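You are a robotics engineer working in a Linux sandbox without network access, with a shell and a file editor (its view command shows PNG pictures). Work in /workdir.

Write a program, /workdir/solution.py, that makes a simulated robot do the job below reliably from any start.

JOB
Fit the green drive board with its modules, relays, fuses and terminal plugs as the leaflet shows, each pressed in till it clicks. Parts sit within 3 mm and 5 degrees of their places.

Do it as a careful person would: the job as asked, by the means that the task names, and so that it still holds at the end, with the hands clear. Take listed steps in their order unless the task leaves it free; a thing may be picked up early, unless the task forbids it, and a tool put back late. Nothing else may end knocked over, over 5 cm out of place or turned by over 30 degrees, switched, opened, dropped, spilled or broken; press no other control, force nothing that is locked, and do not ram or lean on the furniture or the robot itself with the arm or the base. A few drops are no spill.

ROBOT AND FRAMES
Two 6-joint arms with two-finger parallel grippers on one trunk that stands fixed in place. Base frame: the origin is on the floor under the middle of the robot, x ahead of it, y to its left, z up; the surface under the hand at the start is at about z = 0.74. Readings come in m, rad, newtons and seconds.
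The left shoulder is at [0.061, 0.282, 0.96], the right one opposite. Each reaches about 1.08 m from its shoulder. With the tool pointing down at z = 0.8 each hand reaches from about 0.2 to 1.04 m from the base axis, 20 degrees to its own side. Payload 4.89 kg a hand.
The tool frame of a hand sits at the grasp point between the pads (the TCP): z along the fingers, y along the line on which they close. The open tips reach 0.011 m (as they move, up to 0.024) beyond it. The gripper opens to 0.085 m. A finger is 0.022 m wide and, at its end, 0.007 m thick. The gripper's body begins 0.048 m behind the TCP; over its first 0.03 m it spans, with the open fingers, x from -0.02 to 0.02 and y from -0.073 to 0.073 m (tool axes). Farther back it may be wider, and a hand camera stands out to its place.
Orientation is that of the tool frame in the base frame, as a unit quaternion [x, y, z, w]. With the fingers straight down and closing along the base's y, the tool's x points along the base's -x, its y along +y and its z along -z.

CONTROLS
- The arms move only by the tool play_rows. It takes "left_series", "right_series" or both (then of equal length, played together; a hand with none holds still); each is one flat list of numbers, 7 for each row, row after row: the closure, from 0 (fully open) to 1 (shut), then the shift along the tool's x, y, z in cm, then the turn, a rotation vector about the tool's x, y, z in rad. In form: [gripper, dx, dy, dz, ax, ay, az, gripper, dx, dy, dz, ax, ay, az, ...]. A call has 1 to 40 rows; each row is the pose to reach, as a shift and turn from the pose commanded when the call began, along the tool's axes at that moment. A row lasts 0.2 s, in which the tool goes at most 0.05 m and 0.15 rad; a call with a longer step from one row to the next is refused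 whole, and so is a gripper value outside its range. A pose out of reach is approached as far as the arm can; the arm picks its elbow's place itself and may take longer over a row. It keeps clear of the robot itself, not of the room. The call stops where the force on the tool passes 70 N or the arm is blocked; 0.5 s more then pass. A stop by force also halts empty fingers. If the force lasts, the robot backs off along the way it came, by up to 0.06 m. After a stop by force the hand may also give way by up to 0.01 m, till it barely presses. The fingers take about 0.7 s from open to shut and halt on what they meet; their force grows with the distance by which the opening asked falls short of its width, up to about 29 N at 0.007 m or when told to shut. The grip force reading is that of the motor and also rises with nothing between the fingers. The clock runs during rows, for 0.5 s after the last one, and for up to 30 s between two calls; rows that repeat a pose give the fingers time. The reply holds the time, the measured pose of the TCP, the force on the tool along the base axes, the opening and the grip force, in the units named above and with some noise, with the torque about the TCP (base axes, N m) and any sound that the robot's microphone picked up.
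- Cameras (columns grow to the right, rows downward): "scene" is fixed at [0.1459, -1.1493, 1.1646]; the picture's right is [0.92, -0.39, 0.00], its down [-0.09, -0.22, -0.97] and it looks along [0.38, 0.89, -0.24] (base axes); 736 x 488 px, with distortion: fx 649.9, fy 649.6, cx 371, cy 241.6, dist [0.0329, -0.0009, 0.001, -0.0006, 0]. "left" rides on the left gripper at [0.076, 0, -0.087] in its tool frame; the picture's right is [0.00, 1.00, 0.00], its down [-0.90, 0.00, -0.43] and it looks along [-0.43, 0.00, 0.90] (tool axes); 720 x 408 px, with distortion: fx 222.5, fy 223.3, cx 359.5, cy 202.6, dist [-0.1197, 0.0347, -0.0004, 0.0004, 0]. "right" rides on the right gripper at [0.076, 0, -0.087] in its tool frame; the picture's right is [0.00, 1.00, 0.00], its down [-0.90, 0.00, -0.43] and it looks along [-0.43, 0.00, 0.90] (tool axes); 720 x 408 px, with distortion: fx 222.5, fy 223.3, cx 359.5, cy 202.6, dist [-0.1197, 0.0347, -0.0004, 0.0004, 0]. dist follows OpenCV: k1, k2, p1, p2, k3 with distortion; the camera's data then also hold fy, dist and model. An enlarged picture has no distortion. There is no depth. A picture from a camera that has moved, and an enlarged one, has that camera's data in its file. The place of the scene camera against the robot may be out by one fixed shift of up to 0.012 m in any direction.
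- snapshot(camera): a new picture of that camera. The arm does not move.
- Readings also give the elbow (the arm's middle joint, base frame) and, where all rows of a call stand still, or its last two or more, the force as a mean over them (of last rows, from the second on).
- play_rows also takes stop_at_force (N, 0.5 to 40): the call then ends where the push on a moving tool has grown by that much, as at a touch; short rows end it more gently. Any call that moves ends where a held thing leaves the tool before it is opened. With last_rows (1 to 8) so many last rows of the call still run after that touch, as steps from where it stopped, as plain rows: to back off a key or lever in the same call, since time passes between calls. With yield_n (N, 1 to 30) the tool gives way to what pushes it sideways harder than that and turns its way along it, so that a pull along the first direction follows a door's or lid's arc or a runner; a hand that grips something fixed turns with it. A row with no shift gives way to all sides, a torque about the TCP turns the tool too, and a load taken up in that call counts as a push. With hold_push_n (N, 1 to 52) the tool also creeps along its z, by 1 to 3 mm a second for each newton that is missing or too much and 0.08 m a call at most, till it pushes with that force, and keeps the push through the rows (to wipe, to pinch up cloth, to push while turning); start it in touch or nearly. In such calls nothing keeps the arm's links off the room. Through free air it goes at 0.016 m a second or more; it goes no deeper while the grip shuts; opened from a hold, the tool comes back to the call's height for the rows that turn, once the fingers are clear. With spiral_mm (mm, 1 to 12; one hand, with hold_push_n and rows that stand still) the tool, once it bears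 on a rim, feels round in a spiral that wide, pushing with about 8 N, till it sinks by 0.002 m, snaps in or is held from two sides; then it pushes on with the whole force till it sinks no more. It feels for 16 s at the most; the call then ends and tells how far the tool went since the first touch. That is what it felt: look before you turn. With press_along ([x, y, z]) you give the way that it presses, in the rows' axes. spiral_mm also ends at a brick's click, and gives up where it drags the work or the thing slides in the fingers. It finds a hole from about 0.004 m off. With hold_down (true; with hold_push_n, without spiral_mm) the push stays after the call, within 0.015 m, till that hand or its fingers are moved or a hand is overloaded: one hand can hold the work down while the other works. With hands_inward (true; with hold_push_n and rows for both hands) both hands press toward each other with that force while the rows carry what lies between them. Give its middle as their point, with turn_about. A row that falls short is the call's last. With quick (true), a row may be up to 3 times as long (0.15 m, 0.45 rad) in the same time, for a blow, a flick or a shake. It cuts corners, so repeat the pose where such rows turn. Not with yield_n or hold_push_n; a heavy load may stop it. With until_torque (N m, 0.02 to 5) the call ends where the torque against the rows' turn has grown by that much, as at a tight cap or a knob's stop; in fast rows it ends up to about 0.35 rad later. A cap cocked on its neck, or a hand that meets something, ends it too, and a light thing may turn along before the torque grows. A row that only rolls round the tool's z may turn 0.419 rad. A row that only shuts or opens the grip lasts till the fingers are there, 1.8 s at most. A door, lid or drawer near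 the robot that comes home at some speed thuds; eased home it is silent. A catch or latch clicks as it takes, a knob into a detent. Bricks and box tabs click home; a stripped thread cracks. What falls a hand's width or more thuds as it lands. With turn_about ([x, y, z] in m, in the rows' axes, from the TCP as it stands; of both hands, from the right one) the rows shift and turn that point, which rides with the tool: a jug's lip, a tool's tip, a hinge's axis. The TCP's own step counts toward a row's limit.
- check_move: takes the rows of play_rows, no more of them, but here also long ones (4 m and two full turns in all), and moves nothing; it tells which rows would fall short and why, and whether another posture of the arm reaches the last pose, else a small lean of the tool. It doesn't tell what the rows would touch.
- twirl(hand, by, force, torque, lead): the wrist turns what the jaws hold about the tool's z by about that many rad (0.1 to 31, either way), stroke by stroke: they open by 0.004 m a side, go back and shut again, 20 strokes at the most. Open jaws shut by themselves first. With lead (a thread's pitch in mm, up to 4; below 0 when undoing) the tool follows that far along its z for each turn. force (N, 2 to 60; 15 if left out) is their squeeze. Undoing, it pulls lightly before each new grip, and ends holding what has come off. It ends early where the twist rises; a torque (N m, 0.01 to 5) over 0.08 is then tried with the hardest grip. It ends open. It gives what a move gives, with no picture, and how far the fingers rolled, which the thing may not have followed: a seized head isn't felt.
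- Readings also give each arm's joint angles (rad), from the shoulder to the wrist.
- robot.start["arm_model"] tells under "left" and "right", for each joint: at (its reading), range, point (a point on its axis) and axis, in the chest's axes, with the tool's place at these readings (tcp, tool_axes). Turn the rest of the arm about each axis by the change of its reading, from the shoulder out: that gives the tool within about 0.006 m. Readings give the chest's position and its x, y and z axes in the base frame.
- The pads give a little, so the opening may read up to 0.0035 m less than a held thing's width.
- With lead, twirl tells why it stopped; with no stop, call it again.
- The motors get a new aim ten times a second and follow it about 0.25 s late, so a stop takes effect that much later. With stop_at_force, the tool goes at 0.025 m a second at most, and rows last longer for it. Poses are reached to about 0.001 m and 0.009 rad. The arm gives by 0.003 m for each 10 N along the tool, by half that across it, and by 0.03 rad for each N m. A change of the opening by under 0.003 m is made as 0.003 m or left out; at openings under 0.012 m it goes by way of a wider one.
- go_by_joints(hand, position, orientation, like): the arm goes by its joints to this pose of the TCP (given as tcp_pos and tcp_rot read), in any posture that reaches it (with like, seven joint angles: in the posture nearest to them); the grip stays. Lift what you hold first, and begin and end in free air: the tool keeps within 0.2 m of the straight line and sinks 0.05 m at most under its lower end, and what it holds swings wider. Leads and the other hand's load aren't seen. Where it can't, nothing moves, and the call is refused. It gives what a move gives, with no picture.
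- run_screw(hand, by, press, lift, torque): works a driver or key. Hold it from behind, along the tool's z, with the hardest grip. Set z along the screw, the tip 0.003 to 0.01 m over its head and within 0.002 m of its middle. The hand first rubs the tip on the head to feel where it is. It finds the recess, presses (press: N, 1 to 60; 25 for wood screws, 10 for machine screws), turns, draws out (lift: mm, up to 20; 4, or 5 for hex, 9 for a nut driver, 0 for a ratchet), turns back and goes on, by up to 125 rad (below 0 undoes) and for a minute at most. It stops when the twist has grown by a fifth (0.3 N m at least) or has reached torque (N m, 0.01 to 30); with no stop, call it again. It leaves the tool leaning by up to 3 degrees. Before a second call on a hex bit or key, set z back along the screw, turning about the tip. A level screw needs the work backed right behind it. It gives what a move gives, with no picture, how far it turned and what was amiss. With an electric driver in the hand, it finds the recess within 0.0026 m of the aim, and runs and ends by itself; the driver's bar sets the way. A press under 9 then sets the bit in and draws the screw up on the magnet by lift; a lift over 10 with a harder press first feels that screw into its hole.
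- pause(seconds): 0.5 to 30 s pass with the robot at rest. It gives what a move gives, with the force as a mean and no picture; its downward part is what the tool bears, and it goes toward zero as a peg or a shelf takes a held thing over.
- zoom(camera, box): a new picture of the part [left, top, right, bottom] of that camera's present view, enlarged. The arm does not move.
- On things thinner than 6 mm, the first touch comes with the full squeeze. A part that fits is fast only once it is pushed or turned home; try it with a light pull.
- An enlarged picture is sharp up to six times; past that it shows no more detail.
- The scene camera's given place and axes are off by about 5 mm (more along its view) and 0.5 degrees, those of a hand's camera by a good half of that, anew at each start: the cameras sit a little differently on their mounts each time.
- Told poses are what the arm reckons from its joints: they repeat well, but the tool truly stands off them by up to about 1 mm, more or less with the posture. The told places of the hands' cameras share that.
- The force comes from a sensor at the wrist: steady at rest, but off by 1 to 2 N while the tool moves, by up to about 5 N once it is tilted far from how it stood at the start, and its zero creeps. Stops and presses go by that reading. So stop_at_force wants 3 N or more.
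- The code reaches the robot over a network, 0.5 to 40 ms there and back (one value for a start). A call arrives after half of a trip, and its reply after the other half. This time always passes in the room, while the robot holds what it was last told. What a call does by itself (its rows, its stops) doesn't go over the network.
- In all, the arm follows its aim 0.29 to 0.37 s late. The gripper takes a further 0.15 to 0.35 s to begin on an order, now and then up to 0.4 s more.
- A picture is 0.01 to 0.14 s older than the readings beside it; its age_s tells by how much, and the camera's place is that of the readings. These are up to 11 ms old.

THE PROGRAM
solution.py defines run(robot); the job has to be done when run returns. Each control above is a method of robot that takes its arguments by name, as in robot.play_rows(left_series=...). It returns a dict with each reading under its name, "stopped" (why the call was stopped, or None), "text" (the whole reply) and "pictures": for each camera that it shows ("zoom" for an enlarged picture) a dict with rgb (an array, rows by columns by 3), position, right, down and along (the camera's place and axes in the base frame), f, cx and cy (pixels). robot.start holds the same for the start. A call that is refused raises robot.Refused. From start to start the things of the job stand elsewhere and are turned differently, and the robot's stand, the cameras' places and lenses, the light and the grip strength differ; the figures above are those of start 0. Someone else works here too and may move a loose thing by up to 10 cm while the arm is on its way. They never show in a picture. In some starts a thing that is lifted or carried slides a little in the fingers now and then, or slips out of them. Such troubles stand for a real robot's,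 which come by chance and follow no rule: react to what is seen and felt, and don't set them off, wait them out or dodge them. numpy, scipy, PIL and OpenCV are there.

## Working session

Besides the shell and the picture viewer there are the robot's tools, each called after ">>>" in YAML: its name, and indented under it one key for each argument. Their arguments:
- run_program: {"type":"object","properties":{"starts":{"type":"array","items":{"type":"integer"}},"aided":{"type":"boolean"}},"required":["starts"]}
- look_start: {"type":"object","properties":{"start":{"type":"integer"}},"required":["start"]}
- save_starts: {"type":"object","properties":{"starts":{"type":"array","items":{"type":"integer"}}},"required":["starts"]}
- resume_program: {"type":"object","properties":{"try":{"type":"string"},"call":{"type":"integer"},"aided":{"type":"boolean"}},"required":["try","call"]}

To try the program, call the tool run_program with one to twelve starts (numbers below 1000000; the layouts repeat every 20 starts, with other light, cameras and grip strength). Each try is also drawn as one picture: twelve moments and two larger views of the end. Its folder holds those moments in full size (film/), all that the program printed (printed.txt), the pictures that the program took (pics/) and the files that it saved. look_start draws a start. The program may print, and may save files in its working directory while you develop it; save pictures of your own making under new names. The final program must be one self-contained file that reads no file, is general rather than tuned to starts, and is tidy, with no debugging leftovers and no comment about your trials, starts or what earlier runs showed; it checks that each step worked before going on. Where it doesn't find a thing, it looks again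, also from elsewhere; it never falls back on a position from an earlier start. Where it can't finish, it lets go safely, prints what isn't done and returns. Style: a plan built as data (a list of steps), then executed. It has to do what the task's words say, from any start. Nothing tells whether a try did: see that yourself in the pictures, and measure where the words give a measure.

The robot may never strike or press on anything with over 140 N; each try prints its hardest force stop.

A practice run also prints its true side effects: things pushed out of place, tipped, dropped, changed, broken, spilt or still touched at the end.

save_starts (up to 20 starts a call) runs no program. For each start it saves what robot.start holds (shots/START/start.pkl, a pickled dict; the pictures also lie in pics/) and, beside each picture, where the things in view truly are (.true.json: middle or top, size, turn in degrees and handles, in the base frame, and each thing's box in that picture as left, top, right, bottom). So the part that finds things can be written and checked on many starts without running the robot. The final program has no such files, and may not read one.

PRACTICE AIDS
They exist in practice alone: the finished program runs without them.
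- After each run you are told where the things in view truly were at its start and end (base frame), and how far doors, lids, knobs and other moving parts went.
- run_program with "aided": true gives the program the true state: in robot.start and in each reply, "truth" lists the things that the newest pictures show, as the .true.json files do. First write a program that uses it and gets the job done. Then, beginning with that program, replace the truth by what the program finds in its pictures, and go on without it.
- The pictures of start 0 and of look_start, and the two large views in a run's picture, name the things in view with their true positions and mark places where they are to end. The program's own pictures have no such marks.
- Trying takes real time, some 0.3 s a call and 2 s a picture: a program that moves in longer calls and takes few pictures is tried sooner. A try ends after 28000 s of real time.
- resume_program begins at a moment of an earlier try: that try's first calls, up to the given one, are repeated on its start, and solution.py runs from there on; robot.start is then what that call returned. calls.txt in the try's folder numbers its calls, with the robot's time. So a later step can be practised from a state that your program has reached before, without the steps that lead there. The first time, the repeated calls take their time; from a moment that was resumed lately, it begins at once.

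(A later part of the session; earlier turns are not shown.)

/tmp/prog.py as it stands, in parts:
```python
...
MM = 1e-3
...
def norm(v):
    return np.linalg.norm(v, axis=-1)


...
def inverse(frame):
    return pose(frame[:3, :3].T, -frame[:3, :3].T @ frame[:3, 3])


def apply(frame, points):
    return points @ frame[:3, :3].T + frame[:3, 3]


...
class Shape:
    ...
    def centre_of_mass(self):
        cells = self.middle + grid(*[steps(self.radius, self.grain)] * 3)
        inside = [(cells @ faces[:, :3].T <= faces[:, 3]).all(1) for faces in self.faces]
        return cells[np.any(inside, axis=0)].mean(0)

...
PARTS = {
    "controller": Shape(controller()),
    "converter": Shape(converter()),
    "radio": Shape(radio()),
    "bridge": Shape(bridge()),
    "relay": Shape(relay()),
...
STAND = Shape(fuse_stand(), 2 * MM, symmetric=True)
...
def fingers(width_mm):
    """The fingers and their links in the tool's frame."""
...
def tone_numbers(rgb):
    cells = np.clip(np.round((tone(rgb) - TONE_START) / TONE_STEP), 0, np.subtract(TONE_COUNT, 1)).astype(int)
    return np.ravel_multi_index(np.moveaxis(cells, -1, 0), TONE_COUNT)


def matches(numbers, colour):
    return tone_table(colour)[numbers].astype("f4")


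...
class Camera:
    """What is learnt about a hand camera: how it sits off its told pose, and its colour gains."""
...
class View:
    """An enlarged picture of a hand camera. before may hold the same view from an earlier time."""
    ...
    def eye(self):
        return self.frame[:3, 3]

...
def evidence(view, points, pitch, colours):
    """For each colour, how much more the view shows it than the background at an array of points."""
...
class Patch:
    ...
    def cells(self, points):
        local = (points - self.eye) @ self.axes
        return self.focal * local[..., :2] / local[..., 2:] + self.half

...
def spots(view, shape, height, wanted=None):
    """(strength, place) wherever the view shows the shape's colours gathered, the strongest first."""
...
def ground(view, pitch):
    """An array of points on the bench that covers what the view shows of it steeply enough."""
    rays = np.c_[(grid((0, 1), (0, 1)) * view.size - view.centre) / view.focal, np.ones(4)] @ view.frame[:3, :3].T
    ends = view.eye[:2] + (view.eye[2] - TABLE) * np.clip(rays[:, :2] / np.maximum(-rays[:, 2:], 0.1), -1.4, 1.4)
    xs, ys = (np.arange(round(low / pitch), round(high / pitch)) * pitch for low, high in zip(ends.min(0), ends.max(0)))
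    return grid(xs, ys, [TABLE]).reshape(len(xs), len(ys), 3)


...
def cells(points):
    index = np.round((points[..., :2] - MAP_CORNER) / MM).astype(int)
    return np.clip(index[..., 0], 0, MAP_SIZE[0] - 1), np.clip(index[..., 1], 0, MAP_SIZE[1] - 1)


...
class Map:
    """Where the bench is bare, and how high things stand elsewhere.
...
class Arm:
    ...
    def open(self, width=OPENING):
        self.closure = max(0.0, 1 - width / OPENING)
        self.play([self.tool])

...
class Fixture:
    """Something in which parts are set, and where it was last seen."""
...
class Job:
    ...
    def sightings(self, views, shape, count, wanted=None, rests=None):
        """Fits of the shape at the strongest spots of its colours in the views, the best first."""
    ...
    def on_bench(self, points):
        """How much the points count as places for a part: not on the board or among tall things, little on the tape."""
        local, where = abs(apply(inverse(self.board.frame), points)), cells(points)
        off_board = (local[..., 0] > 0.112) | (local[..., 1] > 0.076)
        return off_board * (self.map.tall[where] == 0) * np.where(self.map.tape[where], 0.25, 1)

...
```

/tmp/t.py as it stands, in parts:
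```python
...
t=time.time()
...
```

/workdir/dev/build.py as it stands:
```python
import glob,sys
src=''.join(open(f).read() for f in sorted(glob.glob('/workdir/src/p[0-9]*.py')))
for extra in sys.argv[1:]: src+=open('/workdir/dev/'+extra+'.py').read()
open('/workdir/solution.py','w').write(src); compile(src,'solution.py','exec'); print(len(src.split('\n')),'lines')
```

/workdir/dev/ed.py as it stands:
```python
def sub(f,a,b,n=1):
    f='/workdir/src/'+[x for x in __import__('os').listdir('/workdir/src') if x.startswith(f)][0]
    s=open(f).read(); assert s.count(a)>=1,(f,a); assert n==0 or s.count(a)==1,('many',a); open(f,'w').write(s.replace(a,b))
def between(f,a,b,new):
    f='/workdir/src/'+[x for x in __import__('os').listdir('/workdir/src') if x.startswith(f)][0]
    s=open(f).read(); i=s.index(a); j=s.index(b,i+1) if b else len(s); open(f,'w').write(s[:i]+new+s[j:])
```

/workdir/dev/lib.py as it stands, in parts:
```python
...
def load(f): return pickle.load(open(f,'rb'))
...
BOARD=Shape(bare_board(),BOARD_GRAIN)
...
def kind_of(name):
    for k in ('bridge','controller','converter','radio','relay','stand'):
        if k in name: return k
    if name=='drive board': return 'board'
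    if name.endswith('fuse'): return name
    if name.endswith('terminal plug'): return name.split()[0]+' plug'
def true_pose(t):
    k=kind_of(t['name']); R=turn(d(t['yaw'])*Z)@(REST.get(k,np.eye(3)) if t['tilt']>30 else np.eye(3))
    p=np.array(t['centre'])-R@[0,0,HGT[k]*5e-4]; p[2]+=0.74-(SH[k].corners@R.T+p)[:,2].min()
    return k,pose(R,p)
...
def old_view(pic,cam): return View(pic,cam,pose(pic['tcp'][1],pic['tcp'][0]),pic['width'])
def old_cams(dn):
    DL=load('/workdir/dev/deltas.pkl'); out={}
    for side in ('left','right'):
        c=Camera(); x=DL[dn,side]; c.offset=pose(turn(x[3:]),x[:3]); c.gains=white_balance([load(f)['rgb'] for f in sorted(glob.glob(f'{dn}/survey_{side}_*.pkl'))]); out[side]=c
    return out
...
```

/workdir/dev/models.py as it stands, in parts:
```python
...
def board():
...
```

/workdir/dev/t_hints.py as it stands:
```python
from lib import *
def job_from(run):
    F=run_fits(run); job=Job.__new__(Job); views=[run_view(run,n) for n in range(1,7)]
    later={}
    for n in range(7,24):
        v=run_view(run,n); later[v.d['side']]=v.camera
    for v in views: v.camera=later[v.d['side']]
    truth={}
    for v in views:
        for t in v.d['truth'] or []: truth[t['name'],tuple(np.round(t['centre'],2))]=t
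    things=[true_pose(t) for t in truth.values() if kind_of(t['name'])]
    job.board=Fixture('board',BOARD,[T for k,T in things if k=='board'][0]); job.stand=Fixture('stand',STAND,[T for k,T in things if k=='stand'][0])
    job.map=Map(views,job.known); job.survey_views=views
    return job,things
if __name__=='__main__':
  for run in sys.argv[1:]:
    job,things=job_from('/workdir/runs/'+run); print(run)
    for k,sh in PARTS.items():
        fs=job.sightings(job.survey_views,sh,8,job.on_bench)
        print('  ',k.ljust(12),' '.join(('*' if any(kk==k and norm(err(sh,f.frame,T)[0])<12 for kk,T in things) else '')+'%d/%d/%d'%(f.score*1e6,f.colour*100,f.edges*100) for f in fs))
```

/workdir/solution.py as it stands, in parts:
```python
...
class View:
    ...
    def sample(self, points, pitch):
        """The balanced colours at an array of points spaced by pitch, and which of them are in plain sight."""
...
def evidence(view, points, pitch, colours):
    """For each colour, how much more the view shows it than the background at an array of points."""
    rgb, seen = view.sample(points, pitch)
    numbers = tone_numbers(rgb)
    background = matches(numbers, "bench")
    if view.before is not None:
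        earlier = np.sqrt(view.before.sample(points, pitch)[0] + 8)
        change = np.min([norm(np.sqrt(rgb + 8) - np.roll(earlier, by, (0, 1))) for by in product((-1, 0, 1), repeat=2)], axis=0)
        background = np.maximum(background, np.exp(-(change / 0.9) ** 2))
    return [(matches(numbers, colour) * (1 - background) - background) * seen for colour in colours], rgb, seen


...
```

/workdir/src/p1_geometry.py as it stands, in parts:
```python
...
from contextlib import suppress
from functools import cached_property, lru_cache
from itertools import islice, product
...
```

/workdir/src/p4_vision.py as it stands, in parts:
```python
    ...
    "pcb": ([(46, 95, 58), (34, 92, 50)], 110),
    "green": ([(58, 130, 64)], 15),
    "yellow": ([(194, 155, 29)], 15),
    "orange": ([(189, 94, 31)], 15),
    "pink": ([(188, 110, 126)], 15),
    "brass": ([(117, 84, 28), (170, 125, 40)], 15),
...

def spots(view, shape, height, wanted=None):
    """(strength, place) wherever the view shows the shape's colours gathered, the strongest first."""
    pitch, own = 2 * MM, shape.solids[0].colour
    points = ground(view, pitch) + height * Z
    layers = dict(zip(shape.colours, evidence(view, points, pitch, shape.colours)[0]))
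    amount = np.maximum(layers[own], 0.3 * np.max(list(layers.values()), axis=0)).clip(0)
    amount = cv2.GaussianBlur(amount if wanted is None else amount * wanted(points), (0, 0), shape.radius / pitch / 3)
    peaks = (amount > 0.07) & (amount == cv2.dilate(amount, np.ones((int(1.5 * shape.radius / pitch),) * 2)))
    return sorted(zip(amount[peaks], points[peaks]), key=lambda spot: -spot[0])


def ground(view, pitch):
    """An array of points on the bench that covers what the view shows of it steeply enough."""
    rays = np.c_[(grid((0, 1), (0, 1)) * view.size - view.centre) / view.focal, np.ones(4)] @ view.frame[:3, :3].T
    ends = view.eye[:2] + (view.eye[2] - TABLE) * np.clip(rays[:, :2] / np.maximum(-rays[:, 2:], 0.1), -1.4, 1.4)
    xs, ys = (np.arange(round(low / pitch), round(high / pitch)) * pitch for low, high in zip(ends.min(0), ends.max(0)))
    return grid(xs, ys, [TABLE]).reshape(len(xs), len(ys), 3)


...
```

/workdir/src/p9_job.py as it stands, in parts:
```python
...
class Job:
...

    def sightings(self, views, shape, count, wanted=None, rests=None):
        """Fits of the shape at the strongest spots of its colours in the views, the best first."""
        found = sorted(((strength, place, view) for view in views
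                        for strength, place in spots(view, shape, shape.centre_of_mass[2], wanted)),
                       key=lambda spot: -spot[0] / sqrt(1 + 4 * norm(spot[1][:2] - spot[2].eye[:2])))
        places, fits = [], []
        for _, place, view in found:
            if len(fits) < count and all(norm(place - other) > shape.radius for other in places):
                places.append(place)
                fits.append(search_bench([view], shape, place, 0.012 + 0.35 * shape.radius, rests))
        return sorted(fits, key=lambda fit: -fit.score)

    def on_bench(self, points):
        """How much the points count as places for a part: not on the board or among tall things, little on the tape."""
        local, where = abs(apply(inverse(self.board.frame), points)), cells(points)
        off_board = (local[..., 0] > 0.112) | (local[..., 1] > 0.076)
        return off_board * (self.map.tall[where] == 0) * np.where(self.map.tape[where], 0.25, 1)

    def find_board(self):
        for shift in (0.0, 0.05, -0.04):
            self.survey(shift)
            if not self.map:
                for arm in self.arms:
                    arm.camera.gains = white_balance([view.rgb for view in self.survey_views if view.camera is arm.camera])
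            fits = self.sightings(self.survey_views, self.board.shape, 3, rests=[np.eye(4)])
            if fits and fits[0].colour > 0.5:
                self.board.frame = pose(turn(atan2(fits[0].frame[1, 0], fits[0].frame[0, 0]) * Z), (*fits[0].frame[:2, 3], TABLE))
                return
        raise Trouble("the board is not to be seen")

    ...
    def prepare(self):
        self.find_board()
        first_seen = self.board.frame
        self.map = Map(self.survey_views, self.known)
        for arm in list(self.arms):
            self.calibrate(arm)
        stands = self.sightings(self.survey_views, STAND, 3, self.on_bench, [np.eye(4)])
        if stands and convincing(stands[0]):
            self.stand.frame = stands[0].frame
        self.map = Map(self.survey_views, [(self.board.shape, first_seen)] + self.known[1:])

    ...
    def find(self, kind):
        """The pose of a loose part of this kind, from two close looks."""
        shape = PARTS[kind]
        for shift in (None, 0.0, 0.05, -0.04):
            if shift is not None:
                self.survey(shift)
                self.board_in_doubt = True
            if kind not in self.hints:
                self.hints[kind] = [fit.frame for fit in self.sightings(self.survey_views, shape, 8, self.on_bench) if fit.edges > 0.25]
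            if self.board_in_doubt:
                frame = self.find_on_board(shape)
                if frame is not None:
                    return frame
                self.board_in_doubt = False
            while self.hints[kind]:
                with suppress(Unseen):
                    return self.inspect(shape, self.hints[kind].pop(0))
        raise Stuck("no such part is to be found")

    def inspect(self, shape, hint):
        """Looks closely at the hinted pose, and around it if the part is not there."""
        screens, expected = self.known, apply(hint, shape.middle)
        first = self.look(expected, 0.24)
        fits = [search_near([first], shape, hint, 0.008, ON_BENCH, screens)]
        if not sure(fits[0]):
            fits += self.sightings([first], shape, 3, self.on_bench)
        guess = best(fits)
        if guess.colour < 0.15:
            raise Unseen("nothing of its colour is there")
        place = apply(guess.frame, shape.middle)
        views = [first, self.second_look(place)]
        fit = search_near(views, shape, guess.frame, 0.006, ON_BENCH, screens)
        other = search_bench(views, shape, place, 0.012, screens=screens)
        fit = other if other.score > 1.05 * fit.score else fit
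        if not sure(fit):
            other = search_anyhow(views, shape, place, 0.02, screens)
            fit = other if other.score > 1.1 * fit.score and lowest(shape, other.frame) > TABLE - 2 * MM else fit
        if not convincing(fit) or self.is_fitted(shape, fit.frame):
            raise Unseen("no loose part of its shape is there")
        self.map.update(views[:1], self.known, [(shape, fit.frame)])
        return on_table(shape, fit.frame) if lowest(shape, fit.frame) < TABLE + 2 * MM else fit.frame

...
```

View /workdir/pics/a.png

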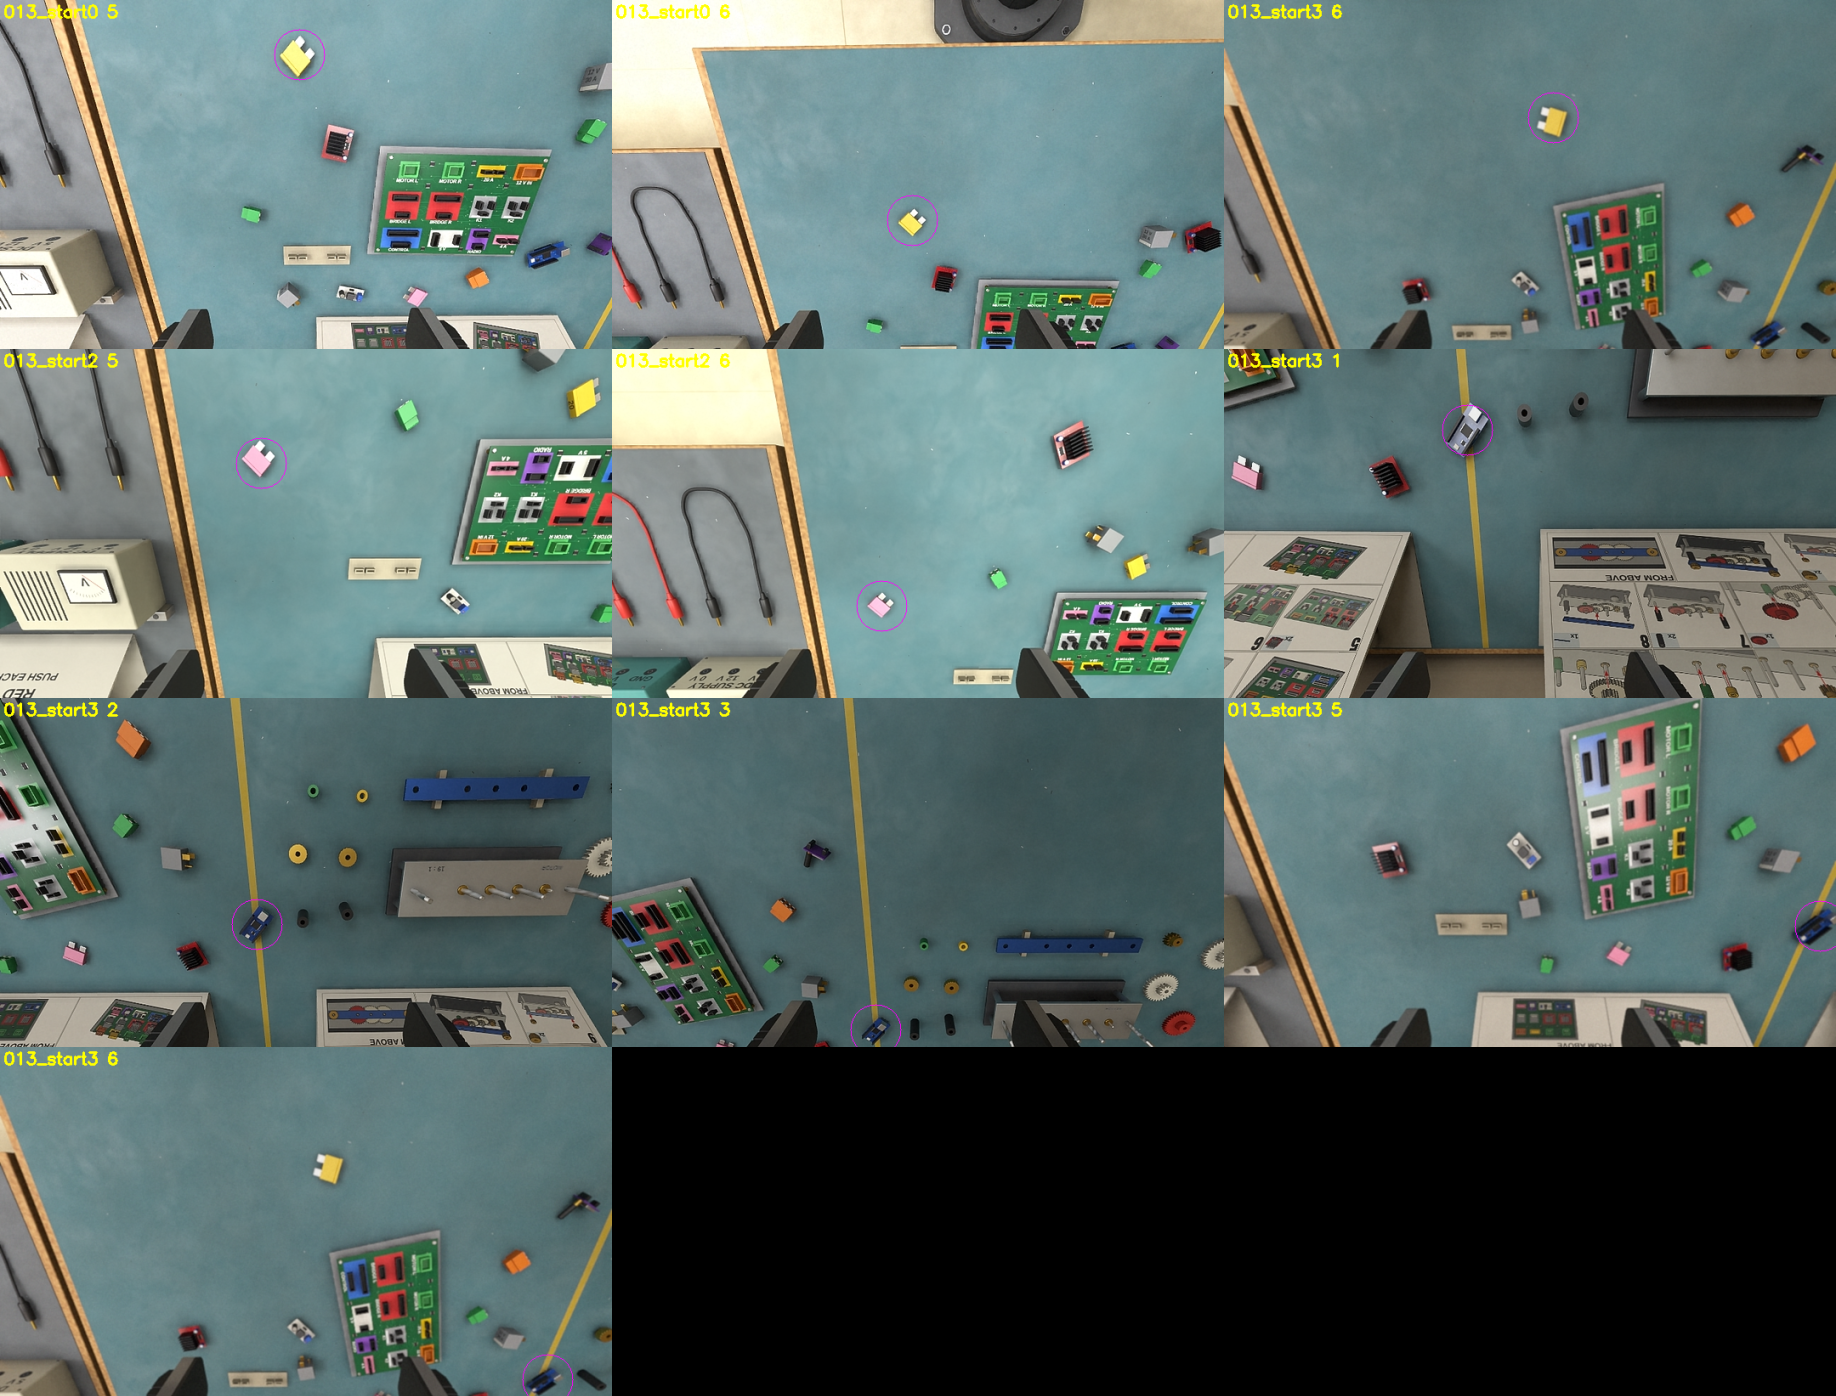

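```bash
cd /workdir/dev && cat > mk_surveys.py <<'E'
from t_hints import *
out={}
for dn in sorted(glob.glob('/workdir/runs/006_*')):
    cams=old_cams(dn); pics=[load(f) for f in sorted(glob.glob(dn+'/survey_*.pkl'))]; views=[old_view(p,cams[p['side']]) for p in pics]
    truth={(t['name'],tuple(np.round(t['centre'],2))):t for p in pics for t in p['truth']}
    things=[true_pose(t) for t in truth.values() if kind_of(t['name'])]
    out[dn[-11:]]=(views,things)
for r in range(4):
    job,things=job_from(f'/workdir/runs/013_start{r}'); out[f'013_start{r}']=(job.survey_views,things)
res={}
for k,(views,things) in out.items():
    job=Job.__new__(Job)
    job.board=Fixture('board',BOARD,[T for k,T in things if k=='board'][0]); job.stand=Fixture('stand',STAND,[T for k,T in things if k=='stand'][0])
    m=Map(views,job.known)
    res[k]=([dict(rgb=v.rgb,focal=v.focal,centre=v.centre,told=v.told,tool=v.tool,offset=v.camera.offset,gains=v.camera.gains) for v in views],things,(m.tall.astype('f2'),m.tape,m.clutter))
pickle.dump(res,open('/workdir/dev/surveys.pkl','wb'))
E
python3 mk_surveys.py; cat > t_spots.py <<'E'
from lib import *
def surveys():
    for name,(vs,things,(tall,tape,clutter)) in load('/workdir/dev/surveys.pkl').items():
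        views=[]
        for d in vs:
            v=View.__new__(View); c=Camera(); c.offset,c.gains=d['offset'],d['gains']
            v.rgb,v.focal,v.centre,v.told,v.camera,v.before,v.tool=d['rgb'],d['focal'],d['centre'],d['told'],c,None,d['tool']; v.fingers=fingers(85); v.size=np.array(v.rgb.shape[1::-1]); views.append(v)
        job=Job.__new__(Job); job.map=Map.__new__(Map); job.map.tall,job.map.tape,job.map.clutter=tall.astype('f4'),tape,clutter
        job.board=Fixture('board',BOARD,[T for k,T in things if k=='board'][0]); job.stand=Fixture('stand',STAND,[T for k,T in things if k=='stand'][0]); job.survey_views=views
        yield name,job,things
if __name__=='__main__':
  print(' '*12,list(PARTS))
  for name,job,things in surveys():
    row=[]
    for k,sh in PARTS.items():
        found=sorted(((s,p,v) for v in job.survey_views for s,p in spots(v,sh,sh.centre_of_mass[2],job.on_bench)),key=lambda e:-e[0]/sqrt(1+4*norm(e[1][:2]-e[2].eye[:2])))
        places=[]
        for s,p,v in found:
            if all(norm(p-o)>sh.radius for o in places): places.append(p)
        row.append(','.join(str(next((i for i,p in enumerate(places) if norm((p-apply(T,sh.middle))[:2])<0.012+0.35*sh.radius),'X')) for kk,T in things if kk==k).ljust(7))
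    print(name.ljust(12),*row)
E
python3 t_spots.py
```

```text
             ['controller', 'converter', 'radio', 'bridge', 'relay', 'pink fuse', 'yellow fuse', 'orange plug', 'green plug']
/006_start1  2       3       1       2,1,X,X 0,1     0       2       0       0,1    
006_start10  1       5       0       3,1,X,X 2,0     0       0       0       1,0    
006_start13  1       0       0       1,2,4,4 2,1     0       0       0       0,1    
006_start14  3       0       0       1,2,6,6 1,2     0       2       0       0,1    
006_start16  3       2       0       0,2,8,8 38,0    6       2       0       1,0    
006_start18  4       2       0       2,1,6,6 2,0     0       0       0       0,1    
/006_start2  2       6       0       3,1,6,6 0,1     0       16      0       0,1    
/006_start3  14      0       0       1,2,6,6 2,1     0       48      0       1,0    
/006_start4  4       6       0       1,2,7,7 1,0     0       2       0       0,1    
/006_start5  3       1       0       5,1,6,6 1,0     0       0       0       0,1    
/006_start6  5       5       0       2,1,X,X 0,1     0       0       0       0,1    
/006_start9  3       2       0       2,1,X,X 0,1     0       0       0       1,0    
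013_start0   3       1       0       0,1     2,0     6       50      0       1,0    
013_start1   3       2       0       2,1     0,1     0       2       0       0,1    
013_start2   3       6       0       3,0     0,1     8       2       0       0,1    
013_start3   14      0       0       2,3     2,1     0       38      0       1,0    
```

```bash
cd /workdir/dev && python3 - <<'E'
from ed import *
between('p4','def spots(view','def ground(view','''def spots(view, shape, height, wanted=None):
    """(strength, place) wherever the view shows the shape's colours gathered with bench around, the strongest first."""
    pitch, size = 2 * MM, int(shape.radius / MM)
    points = ground(view, pitch) + height * Z
    layers, rgb, seen = evidence(view, points, pitch, shape.colours)
    layers = dict(zip(shape.colours, np.clip(layers, 0, 1) * (1 if wanted is None else wanted(points))))
    own, every = (cv2.GaussianBlur(layer.astype("f4"), (0, 0), size / 6)
                  for layer in (layers[shape.solids[0].colour], np.max(list(layers.values()), axis=0)))
    taken = ((matches(tone_numbers(rgb), "bench") < 0.3) & seen).astype("f4")
    near, wide = (cv2.blur(taken, (side, side)) * side ** 2 for side in (size, 2 * size))
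    amount = (own + np.minimum(every, 3 * own)) * (1 - 0.9 * (wide - near) / (3 * size ** 2)) ** 2
    peaks = (amount > 0.04) & (amount == cv2.dilate(amount, np.ones((3 * size // 4,) * 2)))
    return sorted(zip(amount[peaks], points[peaks]), key=lambda spot: -spot[0])


''')
sub('p4','"green": ([(58, 130, 64)], 15)','"green": ([(58, 130, 64)], 45)')
sub('p4','"yellow": ([(194, 155, 29)], 15)','"yellow": ([(194, 155, 29), (178, 166, 45)], 45)')
sub('p4','"orange": ([(189, 94, 31)], 15)','"orange": ([(189, 94, 31), (178, 108, 40)], 45)')
sub('p4','"pink": ([(188, 110, 126)], 15)','"pink": ([(188, 110, 126), (175, 130, 146)], 30)')
sub('p9','''    def sightings(self, views, shape, count, wanted=None, rests=None):
        """Fits of the shape at the strongest spots of its colours in the views, the best first."""
        found = sorted(((strength, place, view) for view in views
                        for strength, place in spots(view, shape, shape.centre_of_mass[2], wanted)),
''','''    def sightings(self, views, shape, count, rests=None):
        """Fits of the shape at the strongest spots of its colours in the views, the best first."""
        height = min(apply(rest, shape.middle)[2] for rest in rests or shape.rests)
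        wanted = None if shape is self.board.shape else partial(self.likely, shape)
        found = sorted(((strength, place, view) for view in views for strength, place in spots(view, shape, height, wanted)),
''')
between('p9','    def on_bench(self','    def find_board','''    def likely(self, shape, points):
        """How much the points count as places for the shape: not on the board or among tall things,
        and little on the tape if that has its colour."""
        local, where = abs(apply(inverse(self.board.frame), points)), cells(points)
        off_board = (local[..., 0] > 0.112) | (local[..., 1] > 0.076)
        return off_board * (self.map.tall[where] == 0) * (1 - 0.8 * self.map.tape[where] * ("yellow" in shape.colours))

''')
sub('p9','self.sightings(self.survey_views, STAND, 3, self.on_bench, [np.eye(4)])','self.sightings(self.survey_views, STAND, 3, rests=[np.eye(4)])')
sub('p9','shape, 8, self.on_bench)','shape, 8)'); sub('p9','shape, 3, self.on_bench)','shape, 3)')
sub('p1','import cached_property, lru_cache','import cached_property, lru_cache, partial')
E
sed -i 's/spots(v,sh,sh.centre_of_mass\[2\],job.on_bench)/spots(v,sh,min(apply(r,sh.middle)[2] for r in ([np.eye(4)] if k in ("stand","board") else sh.rests)),None if k=="board" else partial(job.likely,sh))/; s/in PARTS.items()/in SH.items()/; s/list(PARTS)/list(SH)/; s/if kk==k)/if kk==k and (k!="bridge" or norm(T[:2,3]-job.board.frame[:2,3])<9 and T[2,3]<0.7401 and not T[1,3]>0.3 or 0))/' t_spots.py; python3 t_spots.py
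```

```text
             ['controller', 'converter', 'radio', 'bridge', 'relay', 'pink fuse', 'yellow fuse', 'orange plug', 'green plug', 'stand', 'board']
/006_start1  2       2       2       2,1     0,1     0       0       0       1,0     0       0      
006_start10  1       1       0       2,1     2,0     0       0       0       1,0     0       0      
006_start13  2       0       0       1,2     1,2     0       0       2       0,1     0       0      
006_start14  3       0       0       2,1     1,2     0       0       0       0,1     0       0      
006_start16  3       1       0       0,2     2,0     0       0       0       2,0     0       0      
006_start18  1       1       0       0,1     0,1     0       0       0       1,0     0       0      
/006_start2  3       2       0       1       0,1     0       0       0       0,1     0       0      
/006_start3  3       0       0       1,2     2,1     0       0       0       1,0     0       0      
/006_start4  3       2       0       1,2     1,0     0       0       0       0,1     0       0      
/006_start5  2       2       0       1       1,0     0       0       0       0,1     0       0      
/006_start6  3       2       0       2,1     0,1     0       0       0       0,1     0       0      
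/006_start9  3       1       0       1,2     2,0     0       0       0       1,0     0       0      
013_start0   4       1       0       1,0     2,0     0       0       0       1,0     0       0      
013_start1   2       1       1       2,1     0,1     0       0       0       0,1     0       0      
013_start2   3       1       0       0       0,2     0       0       0       0,1     0       0      
013_start3   3       0       0       2,3     2,1     0       0       0       1,0     0       0      
```

```bash
cd /workdir/dev && python3 - <<'E'
from ed import *
sub('p4','''    """For each colour, how much more the view shows it than the background at an array of points."""''','''    """For each colour, how much more the view shows it than the background at an array of points; with the samples."""''')
sub('p4','''    layers, rgb, seen = evidence(view, points, pitch, shape.colours)
    layers = dict(zip(shape.colours, np.clip(layers, 0, 1) *''','''    layers = evidence(view, points, pitch, shape.colours)[0]
    taken = (np.max(layers, axis=0) > -0.3) & view.sample(points, pitch)[1]
    layers = dict(zip(shape.colours, np.clip(layers, 0, 1) *''')
sub('p4','''    taken = ((matches(tone_numbers(rgb), "bench") < 0.3) & seen).astype("f4")
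    near, wide = (cv2.blur(taken, (side, side))''','''    near, wide = (cv2.blur(taken.astype("f4"), (side, side))''')
sub('p4','''    layers = evidence(view, points, pitch, shape.colours)[0]
    taken = (np.max(layers, axis=0) > -0.3) & view.sample(points, pitch)[1]
''','''    layers, _, seen = evidence(view, points, pitch, shape.colours)
    taken = (np.max(layers, axis=0) > -0.3) & seen
''')
sub('p4','peaks = (amount > 0.04) &','peaks = (own > 0.02) &')
E
python3 t_spots.py | cut -c1-100 | tail -8; cd .. && python3 dev/build.py debug; python3 -m pyflakes solution.py 2>/dev/null | head
```

```text
/006_start4  3       2       0       1,2     1,0     0       0       0       0,1     0       0      
/006_start5  2       2       0       1       1,0     0       0       0       0,1     0       0      
/006_start6  3       2       0       2,1     0,1     0       0       0       0,1     0       0      
/006_start9  3       1       0       1,2     2,0     0       0       0       1,0     0       0      
013_start0   4       1       0       1,0     2,0     0       0       0       1,0     0       0      
013_start1   2       1       1       2,1     0,1     0       0       0       0,1     0       0      
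013_start2   3       1       0       0       0,2     0       0       0       0,1     0       0      
013_start3   3       0       0       2,3     2,1     0       0       0       1,0     0       0      
1871 lines
```

>>> run_program:
  starts: [0,1,2,3]
  aided: true

```text
start 0: the program ran to its end; ended at 1849 s after 833 calls; force stops 0; side effects: none; picture: runs/016_start0/film.png
truly, at the start (base frame, m): drive board middle [0.682, -0.071, 0.754], turned 89.0 degrees; bridge module middle [0.533, 0.14, 0.753], turned 27.0 degrees; bridge module middle [0.599, -0.24, 0.753], turned 168.0 degrees; controller module middle [0.759, 0.09, 0.749], turned -66.0 degrees; converter module middle [0.828, -0.209, 0.75], turned 77.0 degrees; radio module middle [0.744, 0.175, 0.749], turned 68.0 degrees; grey relay middle [0.528, 0.074, 0.753], turned 92.0 degrees; grey relay middle [0.83, -0.308, 0.753], turned 44.0 degrees; yellow fuse middle [0.504, -0.289, 0.744], turned 45.0 degrees; pink fuse middle [0.835, -0.1, 0.744], turned 155.0 degrees; green terminal plug middle [0.586, 0.084, 0.747], turned -108.0 degrees; green terminal plug middle [0.692, -0.36, 0.747], turned 164.0 degrees; orange terminal plug middle [0.801, -0.006, 0.747], turned -146.0 degrees; brass thumb nut middle [0.665, 0.31, 0.747], turned -90.0 degrees; green axle collar middle [0.595, 0.33, 0.749], turned -90.0 degrees; black post sleeve middle [0.75, 0.315, 0.759], turned -90.0 degrees
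truly, at the end (base frame, m): drive board middle [0.682, -0.071, 0.754], turned 89.0 degrees; bridge module middle [0.68, -0.089, 0.773], turned 89.0 degrees; bridge module middle [0.678, -0.146, 0.773], turned 88.0 degrees; controller module middle [0.726, -0.143, 0.769], turned 88.0 degrees; converter module middle [0.728, -0.078, 0.769], turned 89.0 degrees; radio module middle [0.729, -0.029, 0.777], turned 88.0 degrees; grey relay middle [0.682, 0.012, 0.776], turned 88.0 degrees; grey relay middle [0.681, -0.034, 0.776], turned 88.0 degrees; yellow fuse middle [0.633, -0.036, 0.774], turned 89.0 degrees; pink fuse middle [0.73, 0.012, 0.774], turned 89.0 degrees; green terminal plug middle [0.63, -0.145, 0.771], turned -92.0 degrees; green terminal plug middle [0.632, -0.087, 0.771], turned 89.0 degrees; orange terminal plug middle [0.634, 0.013, 0.771], turned -92.0 degrees; blue bearing bridge middle [0.595, 0.545, 0.755], turned -90.0 degrees; bridge rest middle [0.595, 0.545, 0.746], turned -90.0 degrees; black banana plug middle [0.628, -0.615, 0.747], turned -90.0 degrees
fitted: controller module
fitted: converter module
radio module: there is no room to set the part down as it is held
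fitted: radio module
fitted: bridge module L
fitted: bridge module R
fitted: relay K1
fitted: relay K2
fitted: pink fuse (4 A)
yellow fuse (20 A): the part slipped out of the fingers
yellow fuse (20 A): the part slipped out of the fingers
yellow fuse (20 A): the part slipped out of the fingers
fitted: yellow fuse (20 A)
fitted: orange plug (12 V IN)
fitted: green plug (MOTOR L)
green plug (MOTOR R): the part slipped out of the fingers
fitted: green plug (MOTOR R)
calls 833 views 220 sim 1849 cpu 238

start 1: the program ran to its end; ended at 1537 s after 676 calls; force stops 0; side effects: none; picture: runs/016_start1/film.png
truly, at the start (base frame, m): drive board middle [0.733, 0.073, 0.754], turned -179.0 degrees; bridge module middle [0.49, 0.005, 0.753], turned -104.0 degrees; bridge module middle [0.683, -0.122, 0.753], turned -153.0 degrees; controller module middle [0.574, 0.149, 0.749], turned -100.0 degrees; converter module middle [0.52, 0.063, 0.75], turned -24.0 degrees; radio module middle [0.796, 0.367, 0.749], turned 157.0 degrees; grey relay middle [0.605, 0.279, 0.753], turned 68.0 degrees; grey relay middle [0.83, -0.05, 0.753], turned 137.0 degrees; yellow fuse middle [0.669, -0.19, 0.744], turned -20.0 degrees; pink fuse middle [0.584, -0.144, 0.744], turned 19.0 degrees; green terminal plug middle [0.758, 0.284, 0.747], turned -150.0 degrees; green terminal plug middle [0.702, -0.298, 0.747], turned 166.0 degrees; orange terminal plug middle [0.664, 0.239, 0.747], turned -46.0 degrees; green axle collar middle [0.595, 0.43, 0.749], turned -90.0 degrees; brass thumb nut middle [0.67, 0.475, 0.747], turned -90.0 degrees; brass thumb nut middle [0.665, 0.41, 0.747], turned -90.0 degrees
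truly, at the end (base frame, m): drive board middle [0.734, 0.073, 0.754], turned -179.0 degrees; bridge module middle [0.808, 0.072, 0.773], turned -179.0 degrees; bridge module middle [0.751, 0.071, 0.773], turned -179.0 degrees; controller module middle [0.803, 0.12, 0.769], turned -180.0 degrees; converter module middle [0.738, 0.119, 0.769], turned -179.0 degrees; radio module middle [0.689, 0.118, 0.778], turned -179.0 degrees; grey relay middle [0.651, 0.07, 0.776], turned -179.0 degrees; grey relay middle [0.697, 0.071, 0.776], turned -179.0 degrees; yellow fuse middle [0.7, 0.023, 0.774], turned -179.0 degrees; pink fuse middle [0.648, 0.118, 0.774], turned -179.0 degrees; green terminal plug middle [0.751, 0.023, 0.771], turned -179.0 degrees; green terminal plug middle [0.809, 0.024, 0.771], turned -179.0 degrees; orange terminal plug middle [0.651, 0.022, 0.772], turned 0.0 degrees; blue bearing bridge middle [0.595, 0.645, 0.755], turned -90.0 degrees; bridge rest middle [0.595, 0.645, 0.746], turned -90.0 degrees; yellow axle collar middle [0.6, 0.49, 0.744], turned -90.0 degrees
fitted: controller module
fitted: converter module
fitted: radio module
fitted: bridge module L
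fitted: bridge module R
fitted: relay K1
fitted: relay K2
fitted: pink fuse (4 A)
fitted: yellow fuse (20 A)
fitted: orange plug (12 V IN)
fitted: green plug (MOTOR L)
fitted: green plug (MOTOR R)
calls 676 views 182 sim 1537 cpu 245

start 2: the program ran to its end; ended at 1569 s after 695 calls; force stops 0; side effects: none; picture: runs/016_start2/film.png
truly, at the start (base frame, m): drive board middle [0.625, 0.045, 0.754], turned -90.0 degrees; bridge module middle [0.405, 0.346, 0.753], turned 115.0 degrees; bridge module middle [0.354, -0.093, 0.753], turned 27.0 degrees; controller module middle [0.585, 0.298, 0.749], turned -29.0 degrees; converter module middle [0.761, -0.052, 0.75], turned 51.0 degrees; radio module middle [0.773, 0.384, 0.749], turned 39.0 degrees; grey relay middle [0.472, 0.118, 0.753], turned -65.0 degrees; grey relay middle [0.463, -0.028, 0.753], turned -116.0 degrees; yellow fuse middle [0.506, 0.042, 0.744], turned 31.0 degrees; pink fuse middle [0.566, -0.337, 0.744], turned 46.0 degrees; green terminal plug middle [0.782, 0.185, 0.747], turned 88.0 degrees; green terminal plug middle [0.524, -0.161, 0.747], turned -56.0 degrees; orange terminal plug middle [0.504, 0.24, 0.747], turned 84.0 degrees; fuse stand middle [0.71, -0.165, 0.747], turned -90.0 degrees; green axle collar middle [0.545, 0.43, 0.749], turned -90.0 degrees; brass thumb nut middle [0.615, 0.41, 0.747], turned -90.0 degrees
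truly, at the end (base frame, m): drive board middle [0.625, 0.045, 0.754], turned -90.0 degrees; bridge module middle [0.627, 0.12, 0.773], turned -90.0 degrees; bridge module middle [0.627, 0.062, 0.773], turned -90.0 degrees; controller module middle [0.579, 0.115, 0.769], turned -90.0 degrees; converter module middle [0.579, 0.05, 0.769], turned -90.0 degrees; radio module middle [0.579, 0.001, 0.778], turned -90.0 degrees; grey relay middle [0.627, -0.038, 0.776], turned -90.0 degrees; grey relay middle [0.627, 0.008, 0.776], turned -90.0 degrees; yellow fuse middle [0.675, 0.011, 0.774], turned 90.0 degrees; pink fuse middle [0.579, -0.04, 0.774], turned 90.0 degrees; green terminal plug middle [0.675, 0.12, 0.771], turned 90.0 degrees; green terminal plug middle [0.675, 0.062, 0.771], turned -90.0 degrees; orange terminal plug middle [0.675, -0.038, 0.771], turned 90.0 degrees; blue bearing bridge middle [0.545, 0.645, 0.755], turned -90.0 degrees; bridge rest middle [0.545, 0.645, 0.746], turned -90.0 degrees; yellow axle collar middle [0.55, 0.49, 0.744], turned -90.0 degrees
controller module: the part slipped out of the fingers
fitted: controller module
fitted: converter module
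fitted: radio module
fitted: bridge module L
fitted: bridge module R
fitted: relay K1
fitted: relay K2
fitted: pink fuse (4 A)
fitted: yellow fuse (20 A)
fitted: orange plug (12 V IN)
fitted: green plug (MOTOR L)
fitted: green plug (MOTOR R)
calls 695 views 190 sim 1570 cpu 213

start 3: the program ran to its end; ended at 1653 s after 712 calls; force stops 0; side effects: none; picture: runs/016_start3/film.png
truly, at the start (base frame, m): drive board middle [0.574, -0.145, 0.754], turned 12.0 degrees; bridge module middle [0.763, 0.043, 0.753], turned 20.0 degrees; bridge module middle [0.619, -0.464, 0.753], turned -170.0 degrees; controller module middle [0.713, 0.146, 0.749], turned -40.0 degrees; converter module middle [0.607, -0.286, 0.75], turned 43.0 degrees; radio module middle [0.421, 0.086, 0.749], turned -28.0 degrees; grey relay middle [0.619, 0.055, 0.753], turned 83.0 degrees; grey relay middle [0.675, -0.279, 0.753], turned -169.0 degrees; yellow fuse middle [0.37, -0.25, 0.744], turned 164.0 degrees; pink fuse middle [0.756, -0.139, 0.744], turned 62.0 degrees; green terminal plug middle [0.58, -0.009, 0.747], turned -140.0 degrees; green terminal plug middle [0.775, -0.253, 0.747], turned -99.0 degrees; orange terminal plug middle [0.493, 0.026, 0.747], turned -136.0 degrees; black post sleeve middle [0.69, 0.275, 0.759], turned -90.0 degrees; brass thumb nut middle [0.62, 0.275, 0.747], turned -90.0 degrees; black post sleeve middle [0.7, 0.215, 0.759], turned -90.0 degrees
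truly, at the end (base frame, m): drive board middle [0.574, -0.145, 0.754], turned 12.0 degrees; bridge module middle [0.501, -0.158, 0.773], turned 12.0 degrees; bridge module middle [0.557, -0.146, 0.773], turned 12.0 degrees; controller module middle [0.515, -0.204, 0.769], turned 12.0 degrees; converter module middle [0.579, -0.191, 0.769], turned 12.0 degrees; radio module middle [0.627, -0.18, 0.778], turned 12.0 degrees; grey relay middle [0.655, -0.125, 0.776], turned 12.0 degrees; grey relay middle [0.61, -0.135, 0.776], turned 12.0 degrees; yellow fuse middle [0.597, -0.089, 0.774], turned 12.0 degrees; pink fuse middle [0.667, -0.172, 0.774], turned -168.0 degrees; green terminal plug middle [0.548, -0.099, 0.771], turned 12.0 degrees; green terminal plug middle [0.49, -0.111, 0.771], turned -168.0 degrees; orange terminal plug middle [0.645, -0.078, 0.771], turned 12.0 degrees; blue bearing bridge middle [0.545, 0.445, 0.755], turned -90.0 degrees; black banana plug middle [0.578, -0.715, 0.747], turned -90.0 degrees; bridge rest middle [0.545, 0.445, 0.746], turned -90.0 degrees
fitted: controller module
fitted: converter module
fitted: radio module
fitted: bridge module L
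fitted: bridge module R
fitted: relay K1
fitted: relay K2
fitted: pink fuse (4 A)
fitted: yellow fuse (20 A)
fitted: orange plug (12 V IN)
fitted: green plug (MOTOR L)
fitted: green plug (MOTOR R)
calls 712 views 193 sim 1653 cpu 257
```

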